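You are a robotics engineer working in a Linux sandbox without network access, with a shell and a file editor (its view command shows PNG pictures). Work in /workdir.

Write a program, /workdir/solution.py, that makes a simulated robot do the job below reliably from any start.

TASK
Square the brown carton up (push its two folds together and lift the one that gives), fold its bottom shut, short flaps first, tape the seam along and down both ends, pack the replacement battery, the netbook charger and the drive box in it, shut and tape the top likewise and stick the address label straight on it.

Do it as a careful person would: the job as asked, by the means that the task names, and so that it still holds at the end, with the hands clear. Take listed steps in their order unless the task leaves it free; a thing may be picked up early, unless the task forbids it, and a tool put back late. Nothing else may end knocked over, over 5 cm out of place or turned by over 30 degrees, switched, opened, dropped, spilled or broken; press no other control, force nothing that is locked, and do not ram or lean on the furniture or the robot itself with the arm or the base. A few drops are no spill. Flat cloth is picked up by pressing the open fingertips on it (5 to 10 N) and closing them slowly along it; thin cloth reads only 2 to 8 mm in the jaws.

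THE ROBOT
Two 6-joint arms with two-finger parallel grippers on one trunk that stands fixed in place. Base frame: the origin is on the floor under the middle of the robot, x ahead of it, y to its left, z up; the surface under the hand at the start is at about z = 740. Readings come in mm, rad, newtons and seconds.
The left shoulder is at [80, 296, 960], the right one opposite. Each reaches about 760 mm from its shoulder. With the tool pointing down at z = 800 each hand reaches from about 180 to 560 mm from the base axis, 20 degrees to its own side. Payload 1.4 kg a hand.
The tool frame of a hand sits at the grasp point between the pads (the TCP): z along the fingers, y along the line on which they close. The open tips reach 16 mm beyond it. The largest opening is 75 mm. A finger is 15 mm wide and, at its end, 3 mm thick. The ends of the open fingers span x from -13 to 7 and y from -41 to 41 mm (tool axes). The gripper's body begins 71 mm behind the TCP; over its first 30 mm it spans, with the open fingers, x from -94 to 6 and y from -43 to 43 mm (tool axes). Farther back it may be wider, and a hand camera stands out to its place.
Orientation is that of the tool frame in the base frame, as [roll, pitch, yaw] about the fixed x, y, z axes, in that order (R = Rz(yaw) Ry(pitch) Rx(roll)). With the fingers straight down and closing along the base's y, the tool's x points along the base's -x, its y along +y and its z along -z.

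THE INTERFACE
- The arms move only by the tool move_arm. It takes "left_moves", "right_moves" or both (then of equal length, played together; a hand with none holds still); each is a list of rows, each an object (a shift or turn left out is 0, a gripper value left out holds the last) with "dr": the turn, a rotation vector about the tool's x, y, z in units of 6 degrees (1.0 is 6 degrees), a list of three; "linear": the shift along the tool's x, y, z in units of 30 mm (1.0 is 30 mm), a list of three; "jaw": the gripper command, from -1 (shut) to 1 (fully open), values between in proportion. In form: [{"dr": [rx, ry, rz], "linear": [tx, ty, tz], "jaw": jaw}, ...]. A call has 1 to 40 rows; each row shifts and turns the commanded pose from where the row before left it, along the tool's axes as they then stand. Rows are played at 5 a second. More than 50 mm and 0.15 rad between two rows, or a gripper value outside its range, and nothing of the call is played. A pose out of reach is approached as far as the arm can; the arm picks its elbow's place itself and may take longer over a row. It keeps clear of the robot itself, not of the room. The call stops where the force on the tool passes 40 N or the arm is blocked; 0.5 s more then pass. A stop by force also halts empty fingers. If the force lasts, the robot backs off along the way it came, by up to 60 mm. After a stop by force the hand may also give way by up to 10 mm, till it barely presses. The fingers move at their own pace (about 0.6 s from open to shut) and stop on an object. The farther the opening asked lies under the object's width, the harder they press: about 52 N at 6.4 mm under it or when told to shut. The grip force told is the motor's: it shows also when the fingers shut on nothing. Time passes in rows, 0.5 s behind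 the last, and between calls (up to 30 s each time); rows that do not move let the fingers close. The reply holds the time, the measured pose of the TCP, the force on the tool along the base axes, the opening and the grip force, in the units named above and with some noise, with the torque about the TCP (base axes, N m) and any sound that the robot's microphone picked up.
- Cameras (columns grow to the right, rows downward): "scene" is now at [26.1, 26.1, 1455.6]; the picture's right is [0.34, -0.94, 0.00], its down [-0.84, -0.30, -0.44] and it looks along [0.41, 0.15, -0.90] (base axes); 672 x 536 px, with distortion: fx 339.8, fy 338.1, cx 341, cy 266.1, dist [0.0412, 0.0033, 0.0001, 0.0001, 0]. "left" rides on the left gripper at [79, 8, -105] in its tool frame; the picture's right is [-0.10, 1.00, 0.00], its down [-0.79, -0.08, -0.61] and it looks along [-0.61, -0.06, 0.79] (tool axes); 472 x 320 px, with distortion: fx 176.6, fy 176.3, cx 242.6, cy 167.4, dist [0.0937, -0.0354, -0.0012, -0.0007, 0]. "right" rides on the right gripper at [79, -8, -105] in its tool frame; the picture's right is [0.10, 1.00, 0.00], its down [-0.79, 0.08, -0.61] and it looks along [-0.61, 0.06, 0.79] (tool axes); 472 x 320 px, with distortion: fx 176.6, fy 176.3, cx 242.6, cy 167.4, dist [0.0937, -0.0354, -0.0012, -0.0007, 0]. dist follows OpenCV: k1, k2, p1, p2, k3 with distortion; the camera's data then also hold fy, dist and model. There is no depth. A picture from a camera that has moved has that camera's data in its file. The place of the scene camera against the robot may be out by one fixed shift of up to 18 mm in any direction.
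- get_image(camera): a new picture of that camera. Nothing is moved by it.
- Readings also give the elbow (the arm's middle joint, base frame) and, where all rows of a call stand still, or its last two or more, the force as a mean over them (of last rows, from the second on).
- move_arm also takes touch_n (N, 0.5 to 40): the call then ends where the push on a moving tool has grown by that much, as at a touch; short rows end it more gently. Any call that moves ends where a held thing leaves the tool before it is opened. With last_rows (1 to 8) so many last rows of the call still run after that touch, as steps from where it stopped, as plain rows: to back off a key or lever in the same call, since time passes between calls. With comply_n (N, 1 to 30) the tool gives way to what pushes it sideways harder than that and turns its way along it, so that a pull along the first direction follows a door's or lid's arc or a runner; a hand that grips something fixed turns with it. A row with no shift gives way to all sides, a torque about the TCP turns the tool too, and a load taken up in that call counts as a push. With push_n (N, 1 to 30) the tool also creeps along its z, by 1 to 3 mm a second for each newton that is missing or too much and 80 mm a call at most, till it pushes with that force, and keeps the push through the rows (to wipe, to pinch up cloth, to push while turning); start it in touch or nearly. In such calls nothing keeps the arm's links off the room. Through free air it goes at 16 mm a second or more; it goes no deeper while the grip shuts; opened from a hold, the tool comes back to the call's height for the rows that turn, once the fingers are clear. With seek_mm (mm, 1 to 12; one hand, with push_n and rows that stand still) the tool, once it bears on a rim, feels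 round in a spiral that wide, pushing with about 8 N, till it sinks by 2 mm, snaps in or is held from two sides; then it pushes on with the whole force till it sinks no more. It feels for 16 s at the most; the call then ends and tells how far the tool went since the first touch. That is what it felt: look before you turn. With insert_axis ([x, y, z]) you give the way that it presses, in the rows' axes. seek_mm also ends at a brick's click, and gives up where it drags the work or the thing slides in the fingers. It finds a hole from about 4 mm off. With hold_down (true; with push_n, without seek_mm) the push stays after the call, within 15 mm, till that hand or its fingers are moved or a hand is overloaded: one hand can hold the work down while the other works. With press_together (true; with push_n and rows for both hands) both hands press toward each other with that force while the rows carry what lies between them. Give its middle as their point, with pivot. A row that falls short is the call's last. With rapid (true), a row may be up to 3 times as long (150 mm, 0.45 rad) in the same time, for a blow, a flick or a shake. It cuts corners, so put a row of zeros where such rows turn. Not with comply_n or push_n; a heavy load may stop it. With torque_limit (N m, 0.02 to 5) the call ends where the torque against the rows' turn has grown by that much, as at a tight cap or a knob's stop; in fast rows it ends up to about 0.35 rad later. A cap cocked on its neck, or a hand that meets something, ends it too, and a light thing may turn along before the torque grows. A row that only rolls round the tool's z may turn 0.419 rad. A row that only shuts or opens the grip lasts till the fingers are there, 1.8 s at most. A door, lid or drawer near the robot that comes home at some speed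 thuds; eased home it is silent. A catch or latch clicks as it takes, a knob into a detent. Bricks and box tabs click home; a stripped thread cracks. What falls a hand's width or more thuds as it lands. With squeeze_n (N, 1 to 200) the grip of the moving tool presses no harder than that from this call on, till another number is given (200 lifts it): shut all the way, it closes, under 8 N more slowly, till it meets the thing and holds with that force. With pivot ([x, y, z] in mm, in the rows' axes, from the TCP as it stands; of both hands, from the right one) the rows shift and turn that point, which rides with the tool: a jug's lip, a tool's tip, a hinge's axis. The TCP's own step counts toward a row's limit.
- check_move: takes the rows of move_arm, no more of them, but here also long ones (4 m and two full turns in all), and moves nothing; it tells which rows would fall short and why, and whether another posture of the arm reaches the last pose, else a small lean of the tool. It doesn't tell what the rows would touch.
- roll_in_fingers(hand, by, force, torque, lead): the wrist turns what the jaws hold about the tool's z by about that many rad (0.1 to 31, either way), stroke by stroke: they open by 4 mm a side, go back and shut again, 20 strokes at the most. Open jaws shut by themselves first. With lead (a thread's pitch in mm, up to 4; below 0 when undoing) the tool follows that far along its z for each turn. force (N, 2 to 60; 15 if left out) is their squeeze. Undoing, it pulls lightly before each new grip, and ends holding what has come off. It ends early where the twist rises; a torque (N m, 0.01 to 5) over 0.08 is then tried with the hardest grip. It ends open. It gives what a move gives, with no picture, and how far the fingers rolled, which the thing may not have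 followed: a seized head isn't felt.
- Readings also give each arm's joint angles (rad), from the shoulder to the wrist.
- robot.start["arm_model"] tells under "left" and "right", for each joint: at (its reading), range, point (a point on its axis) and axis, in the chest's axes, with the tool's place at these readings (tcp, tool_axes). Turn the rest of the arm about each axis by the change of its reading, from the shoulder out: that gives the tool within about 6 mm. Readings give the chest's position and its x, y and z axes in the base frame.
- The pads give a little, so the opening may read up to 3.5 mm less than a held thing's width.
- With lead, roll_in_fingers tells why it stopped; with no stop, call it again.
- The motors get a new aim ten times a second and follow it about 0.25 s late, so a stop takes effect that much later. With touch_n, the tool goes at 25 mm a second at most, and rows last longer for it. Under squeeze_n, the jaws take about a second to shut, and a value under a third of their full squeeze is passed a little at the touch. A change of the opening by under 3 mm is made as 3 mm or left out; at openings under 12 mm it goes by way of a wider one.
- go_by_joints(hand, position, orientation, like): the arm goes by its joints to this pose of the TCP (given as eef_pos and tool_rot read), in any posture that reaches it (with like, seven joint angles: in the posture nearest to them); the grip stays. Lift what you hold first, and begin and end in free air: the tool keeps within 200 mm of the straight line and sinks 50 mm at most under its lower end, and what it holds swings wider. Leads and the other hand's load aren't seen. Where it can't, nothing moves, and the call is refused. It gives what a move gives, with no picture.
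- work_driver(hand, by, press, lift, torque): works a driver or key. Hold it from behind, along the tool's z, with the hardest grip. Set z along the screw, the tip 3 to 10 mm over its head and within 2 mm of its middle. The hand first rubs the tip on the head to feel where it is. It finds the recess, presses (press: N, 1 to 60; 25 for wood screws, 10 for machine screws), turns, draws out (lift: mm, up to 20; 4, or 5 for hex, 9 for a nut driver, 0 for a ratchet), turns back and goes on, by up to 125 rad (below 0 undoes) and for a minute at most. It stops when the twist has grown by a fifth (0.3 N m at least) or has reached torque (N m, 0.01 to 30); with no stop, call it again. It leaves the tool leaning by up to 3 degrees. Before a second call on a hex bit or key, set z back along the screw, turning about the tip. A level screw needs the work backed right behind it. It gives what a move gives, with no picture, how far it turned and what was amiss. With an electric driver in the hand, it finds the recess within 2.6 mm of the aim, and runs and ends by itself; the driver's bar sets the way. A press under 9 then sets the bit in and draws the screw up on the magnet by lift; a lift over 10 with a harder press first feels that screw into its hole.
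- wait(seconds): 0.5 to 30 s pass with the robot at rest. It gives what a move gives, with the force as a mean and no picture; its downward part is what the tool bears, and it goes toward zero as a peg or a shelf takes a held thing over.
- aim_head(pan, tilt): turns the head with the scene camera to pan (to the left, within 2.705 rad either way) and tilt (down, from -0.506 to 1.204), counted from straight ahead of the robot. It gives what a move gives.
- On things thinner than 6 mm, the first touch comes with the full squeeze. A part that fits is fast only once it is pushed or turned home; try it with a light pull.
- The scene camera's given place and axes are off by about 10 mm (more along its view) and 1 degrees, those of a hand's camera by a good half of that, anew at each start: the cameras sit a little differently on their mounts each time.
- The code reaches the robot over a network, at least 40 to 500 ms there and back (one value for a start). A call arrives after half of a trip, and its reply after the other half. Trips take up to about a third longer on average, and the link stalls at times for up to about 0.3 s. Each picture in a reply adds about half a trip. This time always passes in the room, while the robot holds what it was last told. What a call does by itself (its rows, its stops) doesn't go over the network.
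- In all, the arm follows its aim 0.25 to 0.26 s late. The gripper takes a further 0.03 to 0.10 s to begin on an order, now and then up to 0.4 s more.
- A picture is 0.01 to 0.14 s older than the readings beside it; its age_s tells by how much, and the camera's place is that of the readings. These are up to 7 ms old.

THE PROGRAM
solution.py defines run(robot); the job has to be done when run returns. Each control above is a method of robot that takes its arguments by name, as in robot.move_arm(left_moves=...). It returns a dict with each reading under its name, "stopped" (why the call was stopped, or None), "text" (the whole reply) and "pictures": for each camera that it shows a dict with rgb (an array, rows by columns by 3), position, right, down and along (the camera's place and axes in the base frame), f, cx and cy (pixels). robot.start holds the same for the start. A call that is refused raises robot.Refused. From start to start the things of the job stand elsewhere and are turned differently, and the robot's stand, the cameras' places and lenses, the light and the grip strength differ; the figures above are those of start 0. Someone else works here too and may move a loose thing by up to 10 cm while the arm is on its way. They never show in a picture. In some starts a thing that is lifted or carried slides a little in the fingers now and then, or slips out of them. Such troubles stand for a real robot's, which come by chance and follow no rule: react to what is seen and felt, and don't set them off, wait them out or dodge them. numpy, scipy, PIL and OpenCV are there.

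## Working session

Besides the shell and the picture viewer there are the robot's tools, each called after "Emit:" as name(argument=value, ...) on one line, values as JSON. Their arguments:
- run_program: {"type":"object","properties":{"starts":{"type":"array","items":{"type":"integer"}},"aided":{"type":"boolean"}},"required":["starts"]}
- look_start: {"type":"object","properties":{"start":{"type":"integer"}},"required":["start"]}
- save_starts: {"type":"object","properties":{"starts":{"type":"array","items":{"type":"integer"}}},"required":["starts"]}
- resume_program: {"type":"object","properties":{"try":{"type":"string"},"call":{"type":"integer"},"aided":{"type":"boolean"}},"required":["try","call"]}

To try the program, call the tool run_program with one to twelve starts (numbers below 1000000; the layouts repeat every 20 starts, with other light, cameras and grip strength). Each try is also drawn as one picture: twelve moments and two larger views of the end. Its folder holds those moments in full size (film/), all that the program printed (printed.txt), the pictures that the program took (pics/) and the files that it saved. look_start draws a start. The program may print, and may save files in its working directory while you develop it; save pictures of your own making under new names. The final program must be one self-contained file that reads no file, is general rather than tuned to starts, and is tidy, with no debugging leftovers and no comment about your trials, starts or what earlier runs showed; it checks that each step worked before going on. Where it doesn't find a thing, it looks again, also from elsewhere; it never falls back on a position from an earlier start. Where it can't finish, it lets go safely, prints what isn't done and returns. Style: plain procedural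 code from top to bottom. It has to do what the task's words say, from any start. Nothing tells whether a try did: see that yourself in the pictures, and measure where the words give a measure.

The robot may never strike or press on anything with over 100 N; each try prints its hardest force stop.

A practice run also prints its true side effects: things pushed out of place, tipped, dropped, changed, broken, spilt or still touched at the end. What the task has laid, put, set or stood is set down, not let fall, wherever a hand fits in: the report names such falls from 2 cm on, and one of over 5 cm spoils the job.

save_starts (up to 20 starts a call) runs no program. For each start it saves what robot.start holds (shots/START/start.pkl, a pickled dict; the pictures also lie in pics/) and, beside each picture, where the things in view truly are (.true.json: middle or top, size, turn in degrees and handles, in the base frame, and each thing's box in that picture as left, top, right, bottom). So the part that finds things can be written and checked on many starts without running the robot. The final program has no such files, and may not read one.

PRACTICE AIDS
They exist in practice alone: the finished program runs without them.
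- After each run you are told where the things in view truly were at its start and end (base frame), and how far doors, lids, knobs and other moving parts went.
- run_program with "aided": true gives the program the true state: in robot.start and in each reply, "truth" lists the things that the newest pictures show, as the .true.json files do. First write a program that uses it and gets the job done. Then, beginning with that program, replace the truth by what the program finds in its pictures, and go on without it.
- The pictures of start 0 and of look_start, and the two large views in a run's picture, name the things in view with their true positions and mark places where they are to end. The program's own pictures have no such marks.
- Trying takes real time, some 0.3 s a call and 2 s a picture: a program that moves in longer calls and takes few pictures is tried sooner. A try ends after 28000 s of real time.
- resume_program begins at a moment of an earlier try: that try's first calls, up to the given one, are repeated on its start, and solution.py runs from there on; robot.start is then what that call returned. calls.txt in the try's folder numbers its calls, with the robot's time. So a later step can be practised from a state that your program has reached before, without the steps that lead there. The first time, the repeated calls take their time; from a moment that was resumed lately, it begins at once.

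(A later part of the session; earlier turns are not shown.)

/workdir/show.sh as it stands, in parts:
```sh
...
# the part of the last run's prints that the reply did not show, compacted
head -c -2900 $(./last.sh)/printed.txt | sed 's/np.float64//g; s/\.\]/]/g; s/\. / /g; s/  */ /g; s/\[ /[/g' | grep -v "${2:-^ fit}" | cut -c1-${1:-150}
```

Emit:
run_program(starts=[21,23,27,28,30,34,35,36,38,39], aided=true)

```text
start 21: the program ran to its end; ended at 166 s after 65 calls; force stops 0; side effects: none; picture: runs/088_start21/film.png
truly, at the start (base frame, mm): brown carton middle [499.0, 41.0, 742.0], turned -82.0 degrees; replacement battery middle [592.0, 375.0, 749.0], turned 123.0 degrees; brown carton inside top [459.0, 36.0, 813.0], turned -82.0 degrees; netbook charger middle [398.0, 332.0, 754.0], turned -49.0 degrees; drive box middle [472.0, 218.0, 751.0], turned -6.0 degrees; address label middle [715.0, -131.0, 815.0], turned -69.0 degrees; brown carton left bottom flap middle [417.0, 71.0, 748.0], turned to 0.0 degrees (shut 90.0, open 0.0); brown carton left wall middle [493.0, 81.0, 748.0], turned to 2.0 degrees (shut 90.0, open 0.0); brown carton front bottom flap middle [418.0, 31.0, 742.0], turned to 0.0 degrees (shut 90.0, open 0.0); brown carton left top flap middle [570.0, 91.0, 748.0], turned to 0.0 degrees (shut 90.0, open 0.0); brown carton front top flap middle [579.0, 52.0, 742.0], turned to 0.0 degrees (shut 90.0, open 0.0); folded blue t-shirt middle [463.0, -630.0, 771.0], turned -89.0 degrees; folded grey t-shirt middle [455.0, -638.0, 750.0], turned -91.0 degrees; red tape gun middle [572.0, -328.0, 769.0], turned -7.0 degrees; brown carton right bottom flap middle [446.0, -147.0, 744.0], turned to -0.0 degrees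 (shut 90.0, open 0.0); brown carton back bottom flap middle [437.0, -108.0, 751.0], turned to 0.0 degrees (shut 90.0, open 0.0)
truly, at the end (base frame, mm): replacement battery middle [592.0, 375.0, 749.0], turned 123.0 degrees; brown carton inside top [459.0, 36.0, 813.0], turned -82.0 degrees; netbook charger middle [398.0, 332.0, 754.0], turned -49.0 degrees; drive box middle [472.0, 218.0, 751.0], turned -6.0 degrees; address label middle [715.0, -131.0, 815.0], turned -69.0 degrees; folded blue t-shirt middle [463.0, -630.0, 771.0], turned -89.0 degrees; folded grey t-shirt middle [455.0, -638.0, 750.0], turned -91.0 degrees
truly, parts that move: brown carton left bottom flap turns from 90 (shut) to 0 (open) degrees: 0 at the start, 0 to 0 on the way, 0 at the end; brown carton left wall turns from 90 (shut) to 0 (open) degrees: 2 at the start, 2 to 2 on the way, 2 at the end; brown carton front bottom flap turns from 90 (shut) to 0 (open) degrees: 0 at the start, 0 to 0 on the way, 0 at the end; brown carton left top flap turns from 90 (shut) to 0 (open) degrees: 0 at the start, 0 to 0 on the way, 0 at the end; brown carton front top flap turns from 90 (shut) to 0 (open) degrees: 0 at the start, 0 to 0 on the way, 0 at the end; brown carton right bottom flap turns from 90 (shut) to 0 (open) degrees: -0 at the start, -0 to -0 on the way, -0 at the end; brown carton back bottom flap turns from 90 (shut) to 0 (open) degrees: 0 at the start, 0 to 0 on the way, 0 at the end; brown carton back wall turns from 90 (shut) to 0 (open) degrees: 178 at the start, 178 to 178 on the way, 178 at the end

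start 23: the program ran to its end; ended at 155 s after 64 calls; force stops 0; side effects: none; picture: runs/088_start23/film.png
truly, at the start (base frame, mm): replacement battery middle [490.0, 289.0, 749.0], turned -27.0 degrees; brown carton inside top [380.0, -30.0, 813.0], turned -90.0 degrees; netbook charger middle [488.0, 151.0, 754.0], turned -9.0 degrees; drive box middle [614.0, 28.0, 751.0], turned 123.0 degrees; address label middle [650.0, -190.0, 815.0], turned -90.0 degrees; brown carton back bottom flap middle [339.0, -170.0, 751.0], turned to 0.0 degrees (shut 90.0, open 0.0); brown carton front bottom flap middle [339.0, -30.0, 742.0], turned to 0.0 degrees (shut 90.0, open 0.0); brown carton left bottom flap middle [343.0, 10.0, 748.0], turned to 0.0 degrees (shut 90.0, open 0.0); brown carton back wall middle [420.0, -170.0, 751.0], turned to 178.0 degrees (shut 90.0, open 0.0); brown carton left wall middle [420.0, 10.0, 748.0], turned to 2.0 degrees (shut 90.0, open 0.0); brown carton back top flap middle [501.0, -170.0, 751.0], turned to 0.0 degrees (shut 90.0, open 0.0); brown carton front top flap middle [501.0, -30.0, 742.0], turned to 0.0 degrees (shut 90.0, open 0.0); brown carton left top flap middle [497.0, 10.0, 748.0], turned to 0.0 degrees (shut 90.0, open 0.0); red tape gun middle [464.0, -406.0, 769.0], turned 10.0 degrees; label feeder middle [676.0, -190.0, 777.0], turned -90.0 degrees
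truly, at the end (base frame, mm): replacement battery middle [490.0, 289.0, 749.0], turned -27.0 degrees; brown carton inside top [380.0, -30.0, 813.0], turned -90.0 degrees; netbook charger middle [488.0, 151.0, 754.0], turned -9.0 degrees; drive box middle [614.0, 28.0, 751.0], turned 123.0 degrees; address label middle [650.0, -190.0, 815.0], turned -90.0 degrees; folded blue t-shirt middle [413.0, -730.0, 771.0], turned -89.0 degrees; folded grey t-shirt middle [405.0, -738.0, 750.0], turned -91.0 degrees
truly, parts that move: brown carton back bottom flap turns from 90 (shut) to 0 (open) degrees: 0 at the start, 0 to 0 on the way, 0 at the end; brown carton front bottom flap turns from 90 (shut) to 0 (open) degrees: 0 at the start, 0 to 0 on the way, 0 at the end; brown carton left bottom flap turns from 90 (shut) to 0 (open) degrees: 0 at the start, 0 to 0 on the way, 0 at the end; brown carton back wall turns from 90 (shut) to 0 (open) degrees: 178 at the start, 178 to 178 on the way, 178 at the end; brown carton left wall turns from 90 (shut) to 0 (open) degrees: 2 at the start, 2 to 2 on the way, 2 at the end; brown carton back top flap turns from 90 (shut) to 0 (open) degrees: 0 at the start, 0 to 0 on the way, 0 at the end; brown carton front top flap turns from 90 (shut) to 0 (open) degrees: 0 at the start, 0 to 0 on the way, 0 at the end; brown carton left top flap turns from 90 (shut) to 0 (open) degrees: 0 at the start, 0 to 0 on the way, 0 at the end

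start 27: the program ran to its end; ended at 141 s after 63 calls; force stops 0; side effects: none; picture: runs/088_start27/film.png
truly, at the start (base frame, mm): replacement battery middle [343.0, 239.0, 749.0], turned -1.0 degrees; brown carton inside top [323.0, -119.0, 813.0], turned -90.0 degrees; netbook charger middle [376.0, 96.0, 754.0], turned -121.0 degrees; drive box middle [497.0, 57.0, 751.0], turned 52.0 degrees; address label middle [672.0, -232.0, 815.0], turned -109.0 degrees; brown carton back wall middle [362.0, -259.0, 751.0], turned to 178.0 degrees (shut 90.0, open 0.0); brown carton back bottom flap middle [280.0, -259.0, 751.0], turned to 0.0 degrees (shut 90.0, open 0.0); brown carton left wall middle [363.0, -79.0, 748.0], turned to 2.0 degrees (shut 90.0, open 0.0); brown carton front bottom flap middle [281.0, -119.0, 742.0], turned to 0.0 degrees (shut 90.0, open 0.0); brown carton back top flap middle [443.0, -260.0, 751.0], turned to 0.0 degrees (shut 90.0, open 0.0); brown carton left bottom flap middle [285.0, -79.0, 748.0], turned to 0.0 degrees (shut 90.0, open 0.0); brown carton front top flap middle [444.0, -120.0, 742.0], turned to 0.0 degrees (shut 90.0, open 0.0); brown carton left top flap middle [440.0, -80.0, 748.0], turned to 0.0 degrees (shut 90.0, open 0.0); red tape gun middle [493.0, -474.0, 769.0], turned 17.0 degrees; label feeder middle [696.0, -241.0, 777.0], turned -109.0 degrees
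truly, at the end (base frame, mm): brown carton middle [362.0, -119.0, 742.0], turned -90.0 degrees; replacement battery middle [343.0, 239.0, 749.0], turned -1.0 degrees; brown carton inside top [323.0, -119.0, 813.0], turned -90.0 degrees; netbook charger middle [376.0, 96.0, 754.0], turned -121.0 degrees; drive box middle [497.0, 57.0, 751.0], turned 52.0 degrees; address label middle [672.0, -232.0, 815.0], turned -109.0 degrees; folded blue t-shirt middle [363.0, -780.0, 771.0], turned -89.0 degrees; folded grey t-shirt middle [355.0, -788.0, 750.0], turned -91.0 degrees
truly, parts that move: brown carton back wall turns from 90 (shut) to 0 (open) degrees: 178 at the start, 178 to 178 on the way, 178 at the end; brown carton back bottom flap turns from 90 (shut) to 0 (open) degrees: 0 at the start, 0 to 0 on the way, 0 at the end; brown carton left wall turns from 90 (shut) to 0 (open) degrees: 2 at the start, 2 to 2 on the way, 2 at the end; brown carton front bottom flap turns from 90 (shut) to 0 (open) degrees: 0 at the start, 0 to 0 on the way, 0 at the end; brown carton back top flap turns from 90 (shut) to 0 (open) degrees: 0 at the start, 0 to 0 on the way, 0 at the end; brown carton left bottom flap turns from 90 (shut) to 0 (open) degrees: 0 at the start, 0 to 0 on the way, 0 at the end; brown carton front top flap turns from 90 (shut) to 0 (open) degrees: 0 at the start, 0 to 0 on the way, 0 at the end; brown carton left top flap turns from 90 (shut) to 0 (open) degrees: 0 at the start, 0 to 0 on the way, 0 at the end

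start 28: the program ran to its end; ended at 165 s after 65 calls; force stops 0; side effects: none; picture: runs/088_start28/film.png
truly, at the start (base frame, mm): brown carton middle [313.0, -17.0, 742.0], turned -113.0 degrees; replacement battery middle [404.0, 261.0, 749.0], turned 4.0 degrees; brown carton inside top [277.0, -1.0, 813.0], turned -113.0 degrees; netbook charger middle [545.0, 170.0, 754.0], turned 39.0 degrees; drive box middle [316.0, 173.0, 751.0], turned -10.0 degrees; address label middle [574.0, -155.0, 815.0], turned -109.0 degrees; brown carton back wall middle [258.0, -145.0, 751.0], turned to 178.0 degrees (shut 90.0, open 0.0); brown carton back top flap middle [332.0, -178.0, 751.0], turned to 0.0 degrees (shut 90.0, open 0.0); brown carton front top flap middle [388.0, -49.0, 742.0], turned to 0.0 degrees (shut 90.0, open 0.0); brown carton left wall middle [329.0, 20.0, 748.0], turned to 2.0 degrees (shut 90.0, open 0.0); brown carton left top flap middle [400.0, -11.0, 748.0], turned to 0.0 degrees (shut 90.0, open 0.0); brown carton back bottom flap middle [183.0, -113.0, 751.0], turned to 0.0 degrees (shut 90.0, open 0.0); brown carton front bottom flap middle [239.0, 15.0, 742.0], turned to 0.0 degrees (shut 90.0, open 0.0); brown carton left bottom flap middle [258.0, 51.0, 748.0], turned to 0.0 degrees (shut 90.0, open 0.0); label feeder middle [599.0, -163.0, 777.0], turned -109.0 degrees; red tape gun middle [395.0, -389.0, 769.0], turned 19.0 degrees
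truly, at the end (base frame, mm): replacement battery middle [404.0, 261.0, 749.0], turned 4.0 degrees; brown carton inside top [277.0, -1.0, 813.0], turned -113.0 degrees; netbook charger middle [545.0, 170.0, 754.0], turned 39.0 degrees; drive box middle [316.0, 173.0, 751.0], turned -10.0 degrees; address label middle [574.0, -155.0, 815.0], turned -109.0 degrees; folded blue t-shirt middle [313.0, -680.0, 771.0], turned -89.0 degrees; folded grey t-shirt middle [305.0, -688.0, 750.0], turned -91.0 degrees
truly, parts that move: brown carton back wall turns from 90 (shut) to 0 (open) degrees: 178 at the start, 178 to 178 on the way, 178 at the end; brown carton back top flap turns from 90 (shut) to 0 (open) degrees: 0 at the start, 0 to 0 on the way, 0 at the end; brown carton front top flap turns from 90 (shut) to 0 (open) degrees: 0 at the start, 0 to 0 on the way, 0 at the end; brown carton left wall turns from 90 (shut) to 0 (open) degrees: 2 at the start, 2 to 2 on the way, 2 at the end; brown carton left top flap turns from 90 (shut) to 0 (open) degrees: 0 at the start, 0 to 0 on the way, 0 at the end; brown carton back bottom flap turns from 90 (shut) to 0 (open) degrees: 0 at the start, 0 to 0 on the way, 0 at the end; brown carton front bottom flap turns from 90 (shut) to 0 (open) degrees: 0 at the start, 0 to 0 on the way, 0 at the end; brown carton left bottom flap turns from 90 (shut) to 0 (open) degrees: 0 at the start, 0 to 0 on the way, 0 at the end

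start 30: the program ran to its end; ended at 148 s after 64 calls; force stops 0; side effects: none; picture: runs/088_start30/film.png
truly, at the start (base frame, mm): brown carton middle [390.0, 67.0, 742.0], turned -78.0 degrees; replacement battery middle [450.0, 335.0, 749.0], turned -80.0 degrees; brown carton inside top [352.0, 58.0, 813.0], turned -78.0 degrees; netbook charger middle [314.0, 295.0, 754.0], turned 126.0 degrees; drive box middle [581.0, 272.0, 751.0], turned -164.0 degrees; address label middle [601.0, -11.0, 815.0], turned -78.0 degrees; folded blue t-shirt middle [413.0, -630.0, 771.0], turned -89.0 degrees; red tape gun middle [541.0, -311.0, 769.0], turned -10.0 degrees; brown carton right bottom flap middle [353.0, -126.0, 744.0], turned to -0.0 degrees (shut 90.0, open 0.0); brown carton left wall middle [382.0, 106.0, 748.0], turned to 2.0 degrees (shut 90.0, open 0.0); brown carton left top flap middle [457.0, 123.0, 748.0], turned to 0.0 degrees (shut 90.0, open 0.0); folded grey t-shirt middle [405.0, -638.0, 750.0], turned -91.0 degrees; brown carton left bottom flap middle [306.0, 89.0, 748.0], turned to 0.0 degrees (shut 90.0, open 0.0); brown carton back bottom flap middle [341.0, -87.0, 751.0], turned to 0.0 degrees (shut 90.0, open 0.0); brown carton right wall middle [429.0, -109.0, 744.0], turned to 2.0 degrees (shut 90.0, open 0.0); brown carton front top flap middle [470.0, 84.0, 742.0], turned to 0.0 degrees (shut 90.0, open 0.0)
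truly, at the end (base frame, mm): replacement battery middle [450.0, 335.0, 749.0], turned -80.0 degrees; brown carton inside top [352.0, 58.0, 813.0], turned -78.0 degrees; netbook charger middle [314.0, 295.0, 754.0], turned 126.0 degrees; drive box middle [581.0, 272.0, 751.0], turned -164.0 degrees; address label middle [601.0, -11.0, 815.0], turned -78.0 degrees; folded blue t-shirt middle [413.0, -630.0, 771.0], turned -89.0 degrees; folded grey t-shirt middle [405.0, -638.0, 750.0], turned -91.0 degrees
truly, parts that move: brown carton right bottom flap turns from 90 (shut) to 0 (open) degrees: -0 at the start, -0 to -0 on the way, -0 at the end; brown carton left wall turns from 90 (shut) to 0 (open) degrees: 2 at the start, 2 to 2 on the way, 2 at the end; brown carton left top flap turns from 90 (shut) to 0 (open) degrees: 0 at the start, 0 to 0 on the way, 0 at the end; brown carton left bottom flap turns from 90 (shut) to 0 (open) degrees: 0 at the start, 0 to 0 on the way, 0 at the end; brown carton back bottom flap turns from 90 (shut) to 0 (open) degrees: 0 at the start, 0 to 0 on the way, 0 at the end; brown carton right wall turns from 90 (shut) to 0 (open) degrees: 2 at the start, 2 to 2 on the way, 2 at the end; brown carton front top flap turns from 90 (shut) to 0 (open) degrees: 0 at the start, 0 to 0 on the way, 0 at the end; brown carton back wall turns from 90 (shut) to 0 (open) degrees: 178 at the start, 178 to 178 on the way, 178 at the end

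start 34: the program ran to its end; ended at 141 s after 64 calls; force stops 0; side effects: none; picture: runs/088_start34/film.png
truly, at the start (base frame, mm): brown carton middle [320.0, 70.0, 742.0], turned -90.0 degrees; replacement battery middle [511.0, 298.0, 749.0], turned -144.0 degrees; brown carton inside top [280.0, 70.0, 813.0], turned -90.0 degrees; netbook charger middle [235.0, 308.0, 754.0], turned 162.0 degrees; drive box middle [510.0, 169.0, 751.0], turned -165.0 degrees; address label middle [550.0, -90.0, 815.0], turned -90.0 degrees; brown carton back bottom flap middle [239.0, -70.0, 751.0], turned to 0.0 degrees (shut 90.0, open 0.0); brown carton back wall middle [320.0, -70.0, 751.0], turned to 178.0 degrees (shut 90.0, open 0.0); brown carton back top flap middle [401.0, -70.0, 751.0], turned to 0.0 degrees (shut 90.0, open 0.0); brown carton front bottom flap middle [239.0, 70.0, 742.0], turned to 0.0 degrees (shut 90.0, open 0.0); brown carton left bottom flap middle [243.0, 110.0, 748.0], turned to 0.0 degrees (shut 90.0, open 0.0); brown carton left wall middle [320.0, 110.0, 748.0], turned to 2.0 degrees (shut 90.0, open 0.0); brown carton front top flap middle [401.0, 70.0, 742.0], turned to 0.0 degrees (shut 90.0, open 0.0); brown carton left top flap middle [397.0, 110.0, 748.0], turned to 0.0 degrees (shut 90.0, open 0.0); red tape gun middle [364.0, -306.0, 769.0], turned 10.0 degrees; label feeder middle [576.0, -90.0, 777.0], turned -90.0 degrees
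truly, at the end (base frame, mm): replacement battery middle [511.0, 298.0, 749.0], turned -144.0 degrees; brown carton inside top [280.0, 70.0, 813.0], turned -90.0 degrees; netbook charger middle [235.0, 308.0, 754.0], turned 162.0 degrees; drive box middle [510.0, 169.0, 751.0], turned -165.0 degrees; address label middle [550.0, -90.0, 815.0], turned -90.0 degrees; folded blue t-shirt middle [313.0, -630.0, 771.0], turned -89.0 degrees; folded grey t-shirt middle [305.0, -638.0, 750.0], turned -91.0 degrees
truly, parts that move: brown carton back bottom flap turns from 90 (shut) to 0 (open) degrees: 0 at the start, 0 to 0 on the way, 0 at the end; brown carton back wall turns from 90 (shut) to 0 (open) degrees: 178 at the start, 178 to 178 on the way, 178 at the end; brown carton back top flap turns from 90 (shut) to 0 (open) degrees: 0 at the start, 0 to 0 on the way, 0 at the end; brown carton front bottom flap turns from 90 (shut) to 0 (open) degrees: 0 at the start, 0 to 0 on the way, 0 at the end; brown carton left bottom flap turns from 90 (shut) to 0 (open) degrees: 0 at the start, 0 to 0 on the way, 0 at the end; brown carton left wall turns from 90 (shut) to 0 (open) degrees: 2 at the start, 2 to 2 on the way, 2 at the end; brown carton front top flap turns from 90 (shut) to 0 (open) degrees: 0 at the start, 0 to 0 on the way, 0 at the end; brown carton left top flap turns from 90 (shut) to 0 (open) degrees: 0 at the start, 0 to 0 on the way, 0 at the end

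start 35: the program ran to its end; ended at 170 s after 63 calls; force stops 0; side effects: none; picture: runs/088_start35/film.png
truly, at the start (base frame, mm): brown carton middle [450.0, -11.0, 742.0], turned -76.0 degrees; replacement battery middle [418.0, 206.0, 749.0], turned -160.0 degrees; brown carton inside top [412.0, -20.0, 813.0], turned -76.0 degrees; netbook charger middle [306.0, 412.0, 754.0], turned -66.0 degrees; drive box middle [632.0, 93.0, 751.0], turned 71.0 degrees; address label middle [698.0, -142.0, 815.0], turned -93.0 degrees; brown carton front bottom flap middle [371.0, -30.0, 742.0], turned to 0.0 degrees (shut 90.0, open 0.0); brown carton left bottom flap middle [366.0, 10.0, 748.0], turned to 0.0 degrees (shut 90.0, open 0.0); brown carton back bottom flap middle [404.0, -166.0, 751.0], turned to 0.0 degrees (shut 90.0, open 0.0); brown carton left wall middle [441.0, 28.0, 748.0], turned to 2.0 degrees (shut 90.0, open 0.0); brown carton back wall middle [483.0, -147.0, 751.0], turned to 178.0 degrees (shut 90.0, open 0.0); brown carton left top flap middle [516.0, 46.0, 748.0], turned to 0.0 degrees (shut 90.0, open 0.0); brown carton front top flap middle [530.0, 8.0, 742.0], turned to 0.0 degrees (shut 90.0, open 0.0); brown carton back top flap middle [562.0, -128.0, 751.0], turned to 0.0 degrees (shut 90.0, open 0.0); red tape gun middle [438.0, -338.0, 769.0], turned 11.0 degrees; label feeder middle [724.0, -143.0, 777.0], turned -93.0 degrees
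truly, at the end (base frame, mm): replacement battery middle [418.0, 206.0, 749.0], turned -160.0 degrees; brown carton inside top [412.0, -20.0, 813.0], turned -76.0 degrees; netbook charger middle [306.0, 412.0, 754.0], turned -66.0 degrees; drive box middle [632.0, 93.0, 751.0], turned 71.0 degrees; address label middle [698.0, -142.0, 815.0], turned -93.0 degrees; folded blue t-shirt middle [413.0, -680.0, 771.0], turned -89.0 degrees; folded grey t-shirt middle [405.0, -688.0, 750.0], turned -91.0 degrees
truly, parts that move: brown carton front bottom flap turns from 90 (shut) to 0 (open) degrees: 0 at the start, 0 to 0 on the way, 0 at the end; brown carton left bottom flap turns from 90 (shut) to 0 (open) degrees: 0 at the start, 0 to 0 on the way, 0 at the end; brown carton back bottom flap turns from 90 (shut) to 0 (open) degrees: 0 at the start, 0 to 0 on the way, 0 at the end; brown carton left wall turns from 90 (shut) to 0 (open) degrees: 2 at the start, 2 to 2 on the way, 2 at the end; brown carton back wall turns from 90 (shut) to 0 (open) degrees: 178 at the start, 178 to 178 on the way, 178 at the end; brown carton left top flap turns from 90 (shut) to 0 (open) degrees: 0 at the start, 0 to 0 on the way, 0 at the end; brown carton front top flap turns from 90 (shut) to 0 (open) degrees: 0 at the start, 0 to 0 on the way, 0 at the end; brown carton back top flap turns from 90 (shut) to 0 (open) degrees: 0 at the start, 0 to 0 on the way, 0 at the end

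start 36: the program ran to its end; ended at 172 s after 64 calls; force stops 0; side effects: none; picture: runs/088_start36/film.png
truly, at the start (base frame, mm): brown carton middle [353.0, -77.0, 742.0], turned -89.0 degrees; replacement battery middle [551.0, 205.0, 749.0], turned -134.0 degrees; brown carton inside top [313.0, -78.0, 813.0], turned -89.0 degrees; netbook charger middle [356.0, 208.0, 754.0], turned -80.0 degrees; drive box middle [559.0, -105.0, 751.0], turned -162.0 degrees; address label middle [652.0, -252.0, 815.0], turned -109.0 degrees; brown carton left bottom flap middle [275.0, -38.0, 748.0], turned to 0.0 degrees (shut 90.0, open 0.0); brown carton back bottom flap middle [274.0, -218.0, 751.0], turned to 0.0 degrees (shut 90.0, open 0.0); brown carton back wall middle [355.0, -217.0, 751.0], turned to 178.0 degrees (shut 90.0, open 0.0); brown carton left wall middle [352.0, -37.0, 748.0], turned to 2.0 degrees (shut 90.0, open 0.0); brown carton front bottom flap middle [272.0, -78.0, 742.0], turned to 0.0 degrees (shut 90.0, open 0.0); brown carton back top flap middle [437.0, -215.0, 751.0], turned to 0.0 degrees (shut 90.0, open 0.0); brown carton left top flap middle [430.0, -35.0, 748.0], turned to 0.0 degrees (shut 90.0, open 0.0); brown carton front top flap middle [434.0, -75.0, 742.0], turned to 0.0 degrees (shut 90.0, open 0.0)
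truly, at the end (base frame, mm): replacement battery middle [551.0, 205.0, 749.0], turned -134.0 degrees; brown carton inside top [313.0, -78.0, 813.0], turned -89.0 degrees; netbook charger middle [356.0, 208.0, 754.0], turned -80.0 degrees; drive box middle [559.0, -105.0, 751.0], turned -162.0 degrees; address label middle [652.0, -252.0, 815.0], turned -109.0 degrees; folded blue t-shirt middle [413.0, -780.0, 771.0], turned -89.0 degrees
truly, parts that move: brown carton left bottom flap turns from 90 (shut) to 0 (open) degrees: 0 at the start, 0 to 0 on the way, 0 at the end; brown carton back bottom flap turns from 90 (shut) to 0 (open) degrees: 0 at the start, 0 to 0 on the way, 0 at the end; brown carton back wall turns from 90 (shut) to 0 (open) degrees: 178 at the start, 178 to 178 on the way, 178 at the end; brown carton left wall turns from 90 (shut) to 0 (open) degrees: 2 at the start, 2 to 2 on the way, 2 at the end; brown carton front bottom flap turns from 90 (shut) to 0 (open) degrees: 0 at the start, 0 to 0 on the way, 0 at the end; brown carton back top flap turns from 90 (shut) to 0 (open) degrees: 0 at the start, 0 to 0 on the way, 0 at the end; brown carton left top flap turns from 90 (shut) to 0 (open) degrees: 0 at the start, 0 to 0 on the way, 0 at the end; brown carton front top flap turns from 90 (shut) to 0 (open) degrees: 0 at the start, 0 to 0 on the way, 0 at the end

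start 38: the program ran to its end; ended at 172 s after 64 calls; force stops 0; side effects: none; picture: runs/088_start38/film.png
truly, at the start (base frame, mm): brown carton middle [379.0, -128.0, 742.0], turned -85.0 degrees; replacement battery middle [358.0, 147.0, 749.0], turned 107.0 degrees; brown carton inside top [339.0, -132.0, 813.0], turned -85.0 degrees; netbook charger middle [515.0, 52.0, 754.0], turned -170.0 degrees; drive box middle [621.0, -40.0, 751.0], turned -24.0 degrees; address label middle [668.0, -279.0, 815.0], turned -112.0 degrees; brown carton back bottom flap middle [310.0, -275.0, 751.0], turned to 0.0 degrees (shut 90.0, open 0.0); brown carton back wall middle [391.0, -268.0, 751.0], turned to 178.0 degrees (shut 90.0, open 0.0); brown carton front bottom flap middle [298.0, -135.0, 742.0], turned to 0.0 degrees (shut 90.0, open 0.0); brown carton left bottom flap middle [298.0, -95.0, 748.0], turned to 0.0 degrees (shut 90.0, open 0.0); brown carton back top flap middle [472.0, -261.0, 751.0], turned to 0.0 degrees (shut 90.0, open 0.0); brown carton left wall middle [375.0, -88.0, 748.0], turned to 2.0 degrees (shut 90.0, open 0.0); brown carton front top flap middle [460.0, -121.0, 742.0], turned to 0.0 degrees (shut 90.0, open 0.0); brown carton left top flap middle [453.0, -82.0, 748.0], turned to 0.0 degrees (shut 90.0, open 0.0); red tape gun middle [485.0, -521.0, 769.0], turned 18.0 degrees; label feeder middle [692.0, -289.0, 777.0], turned -112.0 degrees
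truly, at the end (base frame, mm): replacement battery middle [358.0, 147.0, 749.0], turned 107.0 degrees; brown carton inside top [339.0, -132.0, 813.0], turned -85.0 degrees; netbook charger middle [515.0, 52.0, 754.0], turned -170.0 degrees; drive box middle [621.0, -40.0, 751.0], turned -24.0 degrees; address label middle [668.0, -279.0, 815.0], turned -112.0 degrees; red tape gun middle [485.0, -521.0, 769.0], turned 18.0 degrees
truly, parts that move: brown carton back bottom flap turns from 90 (shut) to 0 (open) degrees: 0 at the start, 0 to 0 on the way, 0 at the end; brown carton back wall turns from 90 (shut) to 0 (open) degrees: 178 at the start, 178 to 178 on the way, 178 at the end; brown carton front bottom flap turns from 90 (shut) to 0 (open) degrees: 0 at the start, 0 to 0 on the way, 0 at the end; brown carton left bottom flap turns from 90 (shut) to 0 (open) degrees: 0 at the start, 0 to 0 on the way, 0 at the end; brown carton back top flap turns from 90 (shut) to 0 (open) degrees: 0 at the start, 0 to 0 on the way, 0 at the end; brown carton left wall turns from 90 (shut) to 0 (open) degrees: 2 at the start, 2 to 2 on the way, 2 at the end; brown carton front top flap turns from 90 (shut) to 0 (open) degrees: 0 at the start, 0 to 0 on the way, 0 at the end; brown carton left top flap turns from 90 (shut) to 0 (open) degrees: 0 at the start, 0 to 0 on the way, 0 at the end

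start 39: the program ran to its end; ended at 180 s after 63 calls; force stops 0; side effects: none; picture: runs/088_start39/film.png
truly, at the start (base frame, mm): brown carton middle [392.0, -122.0, 742.0], turned -81.0 degrees; replacement battery middle [401.0, 237.0, 749.0], turned -82.0 degrees; brown carton inside top [353.0, -128.0, 813.0], turned -81.0 degrees; netbook charger middle [274.0, 152.0, 754.0], turned 131.0 degrees; drive box middle [547.0, 57.0, 751.0], turned 140.0 degrees; address label middle [567.0, -260.0, 815.0], turned -86.0 degrees; brown carton front bottom flap middle [312.0, -134.0, 742.0], turned to 0.0 degrees (shut 90.0, open 0.0); brown carton left bottom flap middle [309.0, -94.0, 748.0], turned to 0.0 degrees (shut 90.0, open 0.0); brown carton back bottom flap middle [334.0, -273.0, 751.0], turned to 0.0 degrees (shut 90.0, open 0.0); brown carton left wall middle [386.0, -82.0, 748.0], turned to 2.0 degrees (shut 90.0, open 0.0); brown carton back wall middle [414.0, -260.0, 751.0], turned to 178.0 degrees (shut 90.0, open 0.0); brown carton left top flap middle [462.0, -70.0, 748.0], turned to 0.0 degrees (shut 90.0, open 0.0); brown carton front top flap middle [472.0, -109.0, 742.0], turned to 0.0 degrees (shut 90.0, open 0.0); brown carton back top flap middle [494.0, -247.0, 751.0], turned to 0.0 degrees (shut 90.0, open 0.0); label feeder middle [593.0, -258.0, 777.0], turned -86.0 degrees; red tape gun middle [431.0, -497.0, 769.0], turned 11.0 degrees
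truly, at the end (base frame, mm): brown carton middle [392.0, -122.0, 742.0], turned -81.0 degrees; replacement battery middle [401.0, 237.0, 749.0], turned -82.0 degrees; brown carton inside top [353.0, -128.0, 813.0], turned -81.0 degrees; netbook charger middle [274.0, 152.0, 754.0], turned 131.0 degrees; drive box middle [547.0, 57.0, 751.0], turned 140.0 degrees; address label middle [567.0, -260.0, 815.0], turned -86.0 degrees; red tape gun middle [431.0, -497.0, 769.0], turned 11.0 degrees; folded blue t-shirt middle [363.0, -780.0, 771.0], turned -89.0 degrees; folded grey t-shirt middle [355.0, -788.0, 750.0], turned -91.0 degrees
truly, parts that move: brown carton front bottom flap turns from 90 (shut) to 0 (open) degrees: 0 at the start, 0 to 0 on the way, 0 at the end; brown carton left bottom flap turns from 90 (shut) to 0 (open) degrees: 0 at the start, 0 to 0 on the way, 0 at the end; brown carton back bottom flap turns from 90 (shut) to 0 (open) degrees: 0 at the start, 0 to 0 on the way, 0 at the end; brown carton left wall turns from 90 (shut) to 0 (open) degrees: 2 at the start, 2 to 2 on the way, 2 at the end; brown carton back wall turns from 90 (shut) to 0 (open) degrees: 178 at the start, 178 to 178 on the way, 178 at the end; brown carton left top flap turns from 90 (shut) to 0 (open) degrees: 0 at the start, 0 to 0 on the way, 0 at the end; brown carton front top flap turns from 90 (shut) to 0 (open) degrees: 0 at the start, 0 to 0 on the way, 0 at the end; brown carton back top flap turns from 90 (shut) to 0 (open) degrees: 0 at the start, 0 to 0 on the way, 0 at the end
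```

```bash
cd /workdir; for d in runs/088_*; do echo $d $(head -1 $d/log.txt | cut -c1-120) $(sed -n 2p $d/log.txt | sed 's/np.float64//g' | cut -c1-16); grep -h "STOP\|reach" $d/log.txt; done
```

```text
runs/088_start21 lea[19. -7. -0.] fee[16. -9. -1.] gun[15. -9. 0.] car[14. -6. -0.] dri[15. -4. -0.] bat[16. -3. -0.] cha[15. -3. -0. ((300.0), (465.0
runs/088_start23 lea[ 8. -5. 0.] fee[ 5. -6. -0.] gun[ 4. -6. 0.] car[ 4. -4. -0.] dri[ 6. -3. -0.] bat[ 4. -0. -1.] cha[ 3. -1. 0. ((245.0), (365.0
runs/088_start27 lea[ 7. -3. 0.] fee[ 3. -3. -0.] gun[ 4. -5. 0.] car[ 3. -4. -0.] dri[ 4. -2. -0.] bat[ 2. -0. 0.] cha[ 3. -1. -0. ((200.0), (315.0
runs/088_start28 lea[9. 7. 1.] fee[8. 5. 0.] gun[10. 4. 0.] car[6. 3. 1.] dri[4. 6. 0.] bat[3. 6. 1.] cha[5. 7. 0.] ((200.0), (425.0
runs/088_start30 lea[-0. -1. 0.] fee[-4. -0. -1.] gun[-6. -2. -0.] car[-5. 2. 0.] dri[-2. 4. -0.] bat[-4. 4. -1.] cha[-6. 4. -0. ((235.0), (475.0
runs/088_start34 lea[-5. -1. 0.] fee[-7. -2. 0.] gun[-6. -5. 0.] car[-8. -2. 0.] dri[-7. 2. 0.] bat[-10. 2. 0.] cha[-13. 3 ((205.0), (470.0
runs/088_start35 lea[ 9. -9. -0.] fee[ 2. -10. -1.] gun[ 0. -7. -1.] car[ 3. -6. -1.] dri[ 5. -6. -1.] bat[ 3. -4. 0.] cha[ 5. 0. ((240.0), (410.0
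runs/088_start36 lea[ 4. -13. -0.] fee[ -1. -13. -1.] gun[ -2. -13. -1.] car[-1. -9. -0.] dri[ -0. -11. -0.] bat[ 0. -9. -1.] cha ((240.0), (305.0
runs/088_start38 lea[ 5. -10. -0.] fee[ 1. -11. -1.] gun[ -0. -11. -0.] car[ 1. -8. -0.] dri[ 3. -8. -1.] bat[ 2. -4. -1.] cha[ 2 ((240.0), (260.0
runs/088_start39 lea[3. 4. 0.] fee[-1. 3. 0.] gun[1. 2. 1.] car[0. 3. 0.] dri[ 1. 6. -0.] bat[-0. 7. -0.] cha[-1. 6. -1.] ((205.0), (320.0
```

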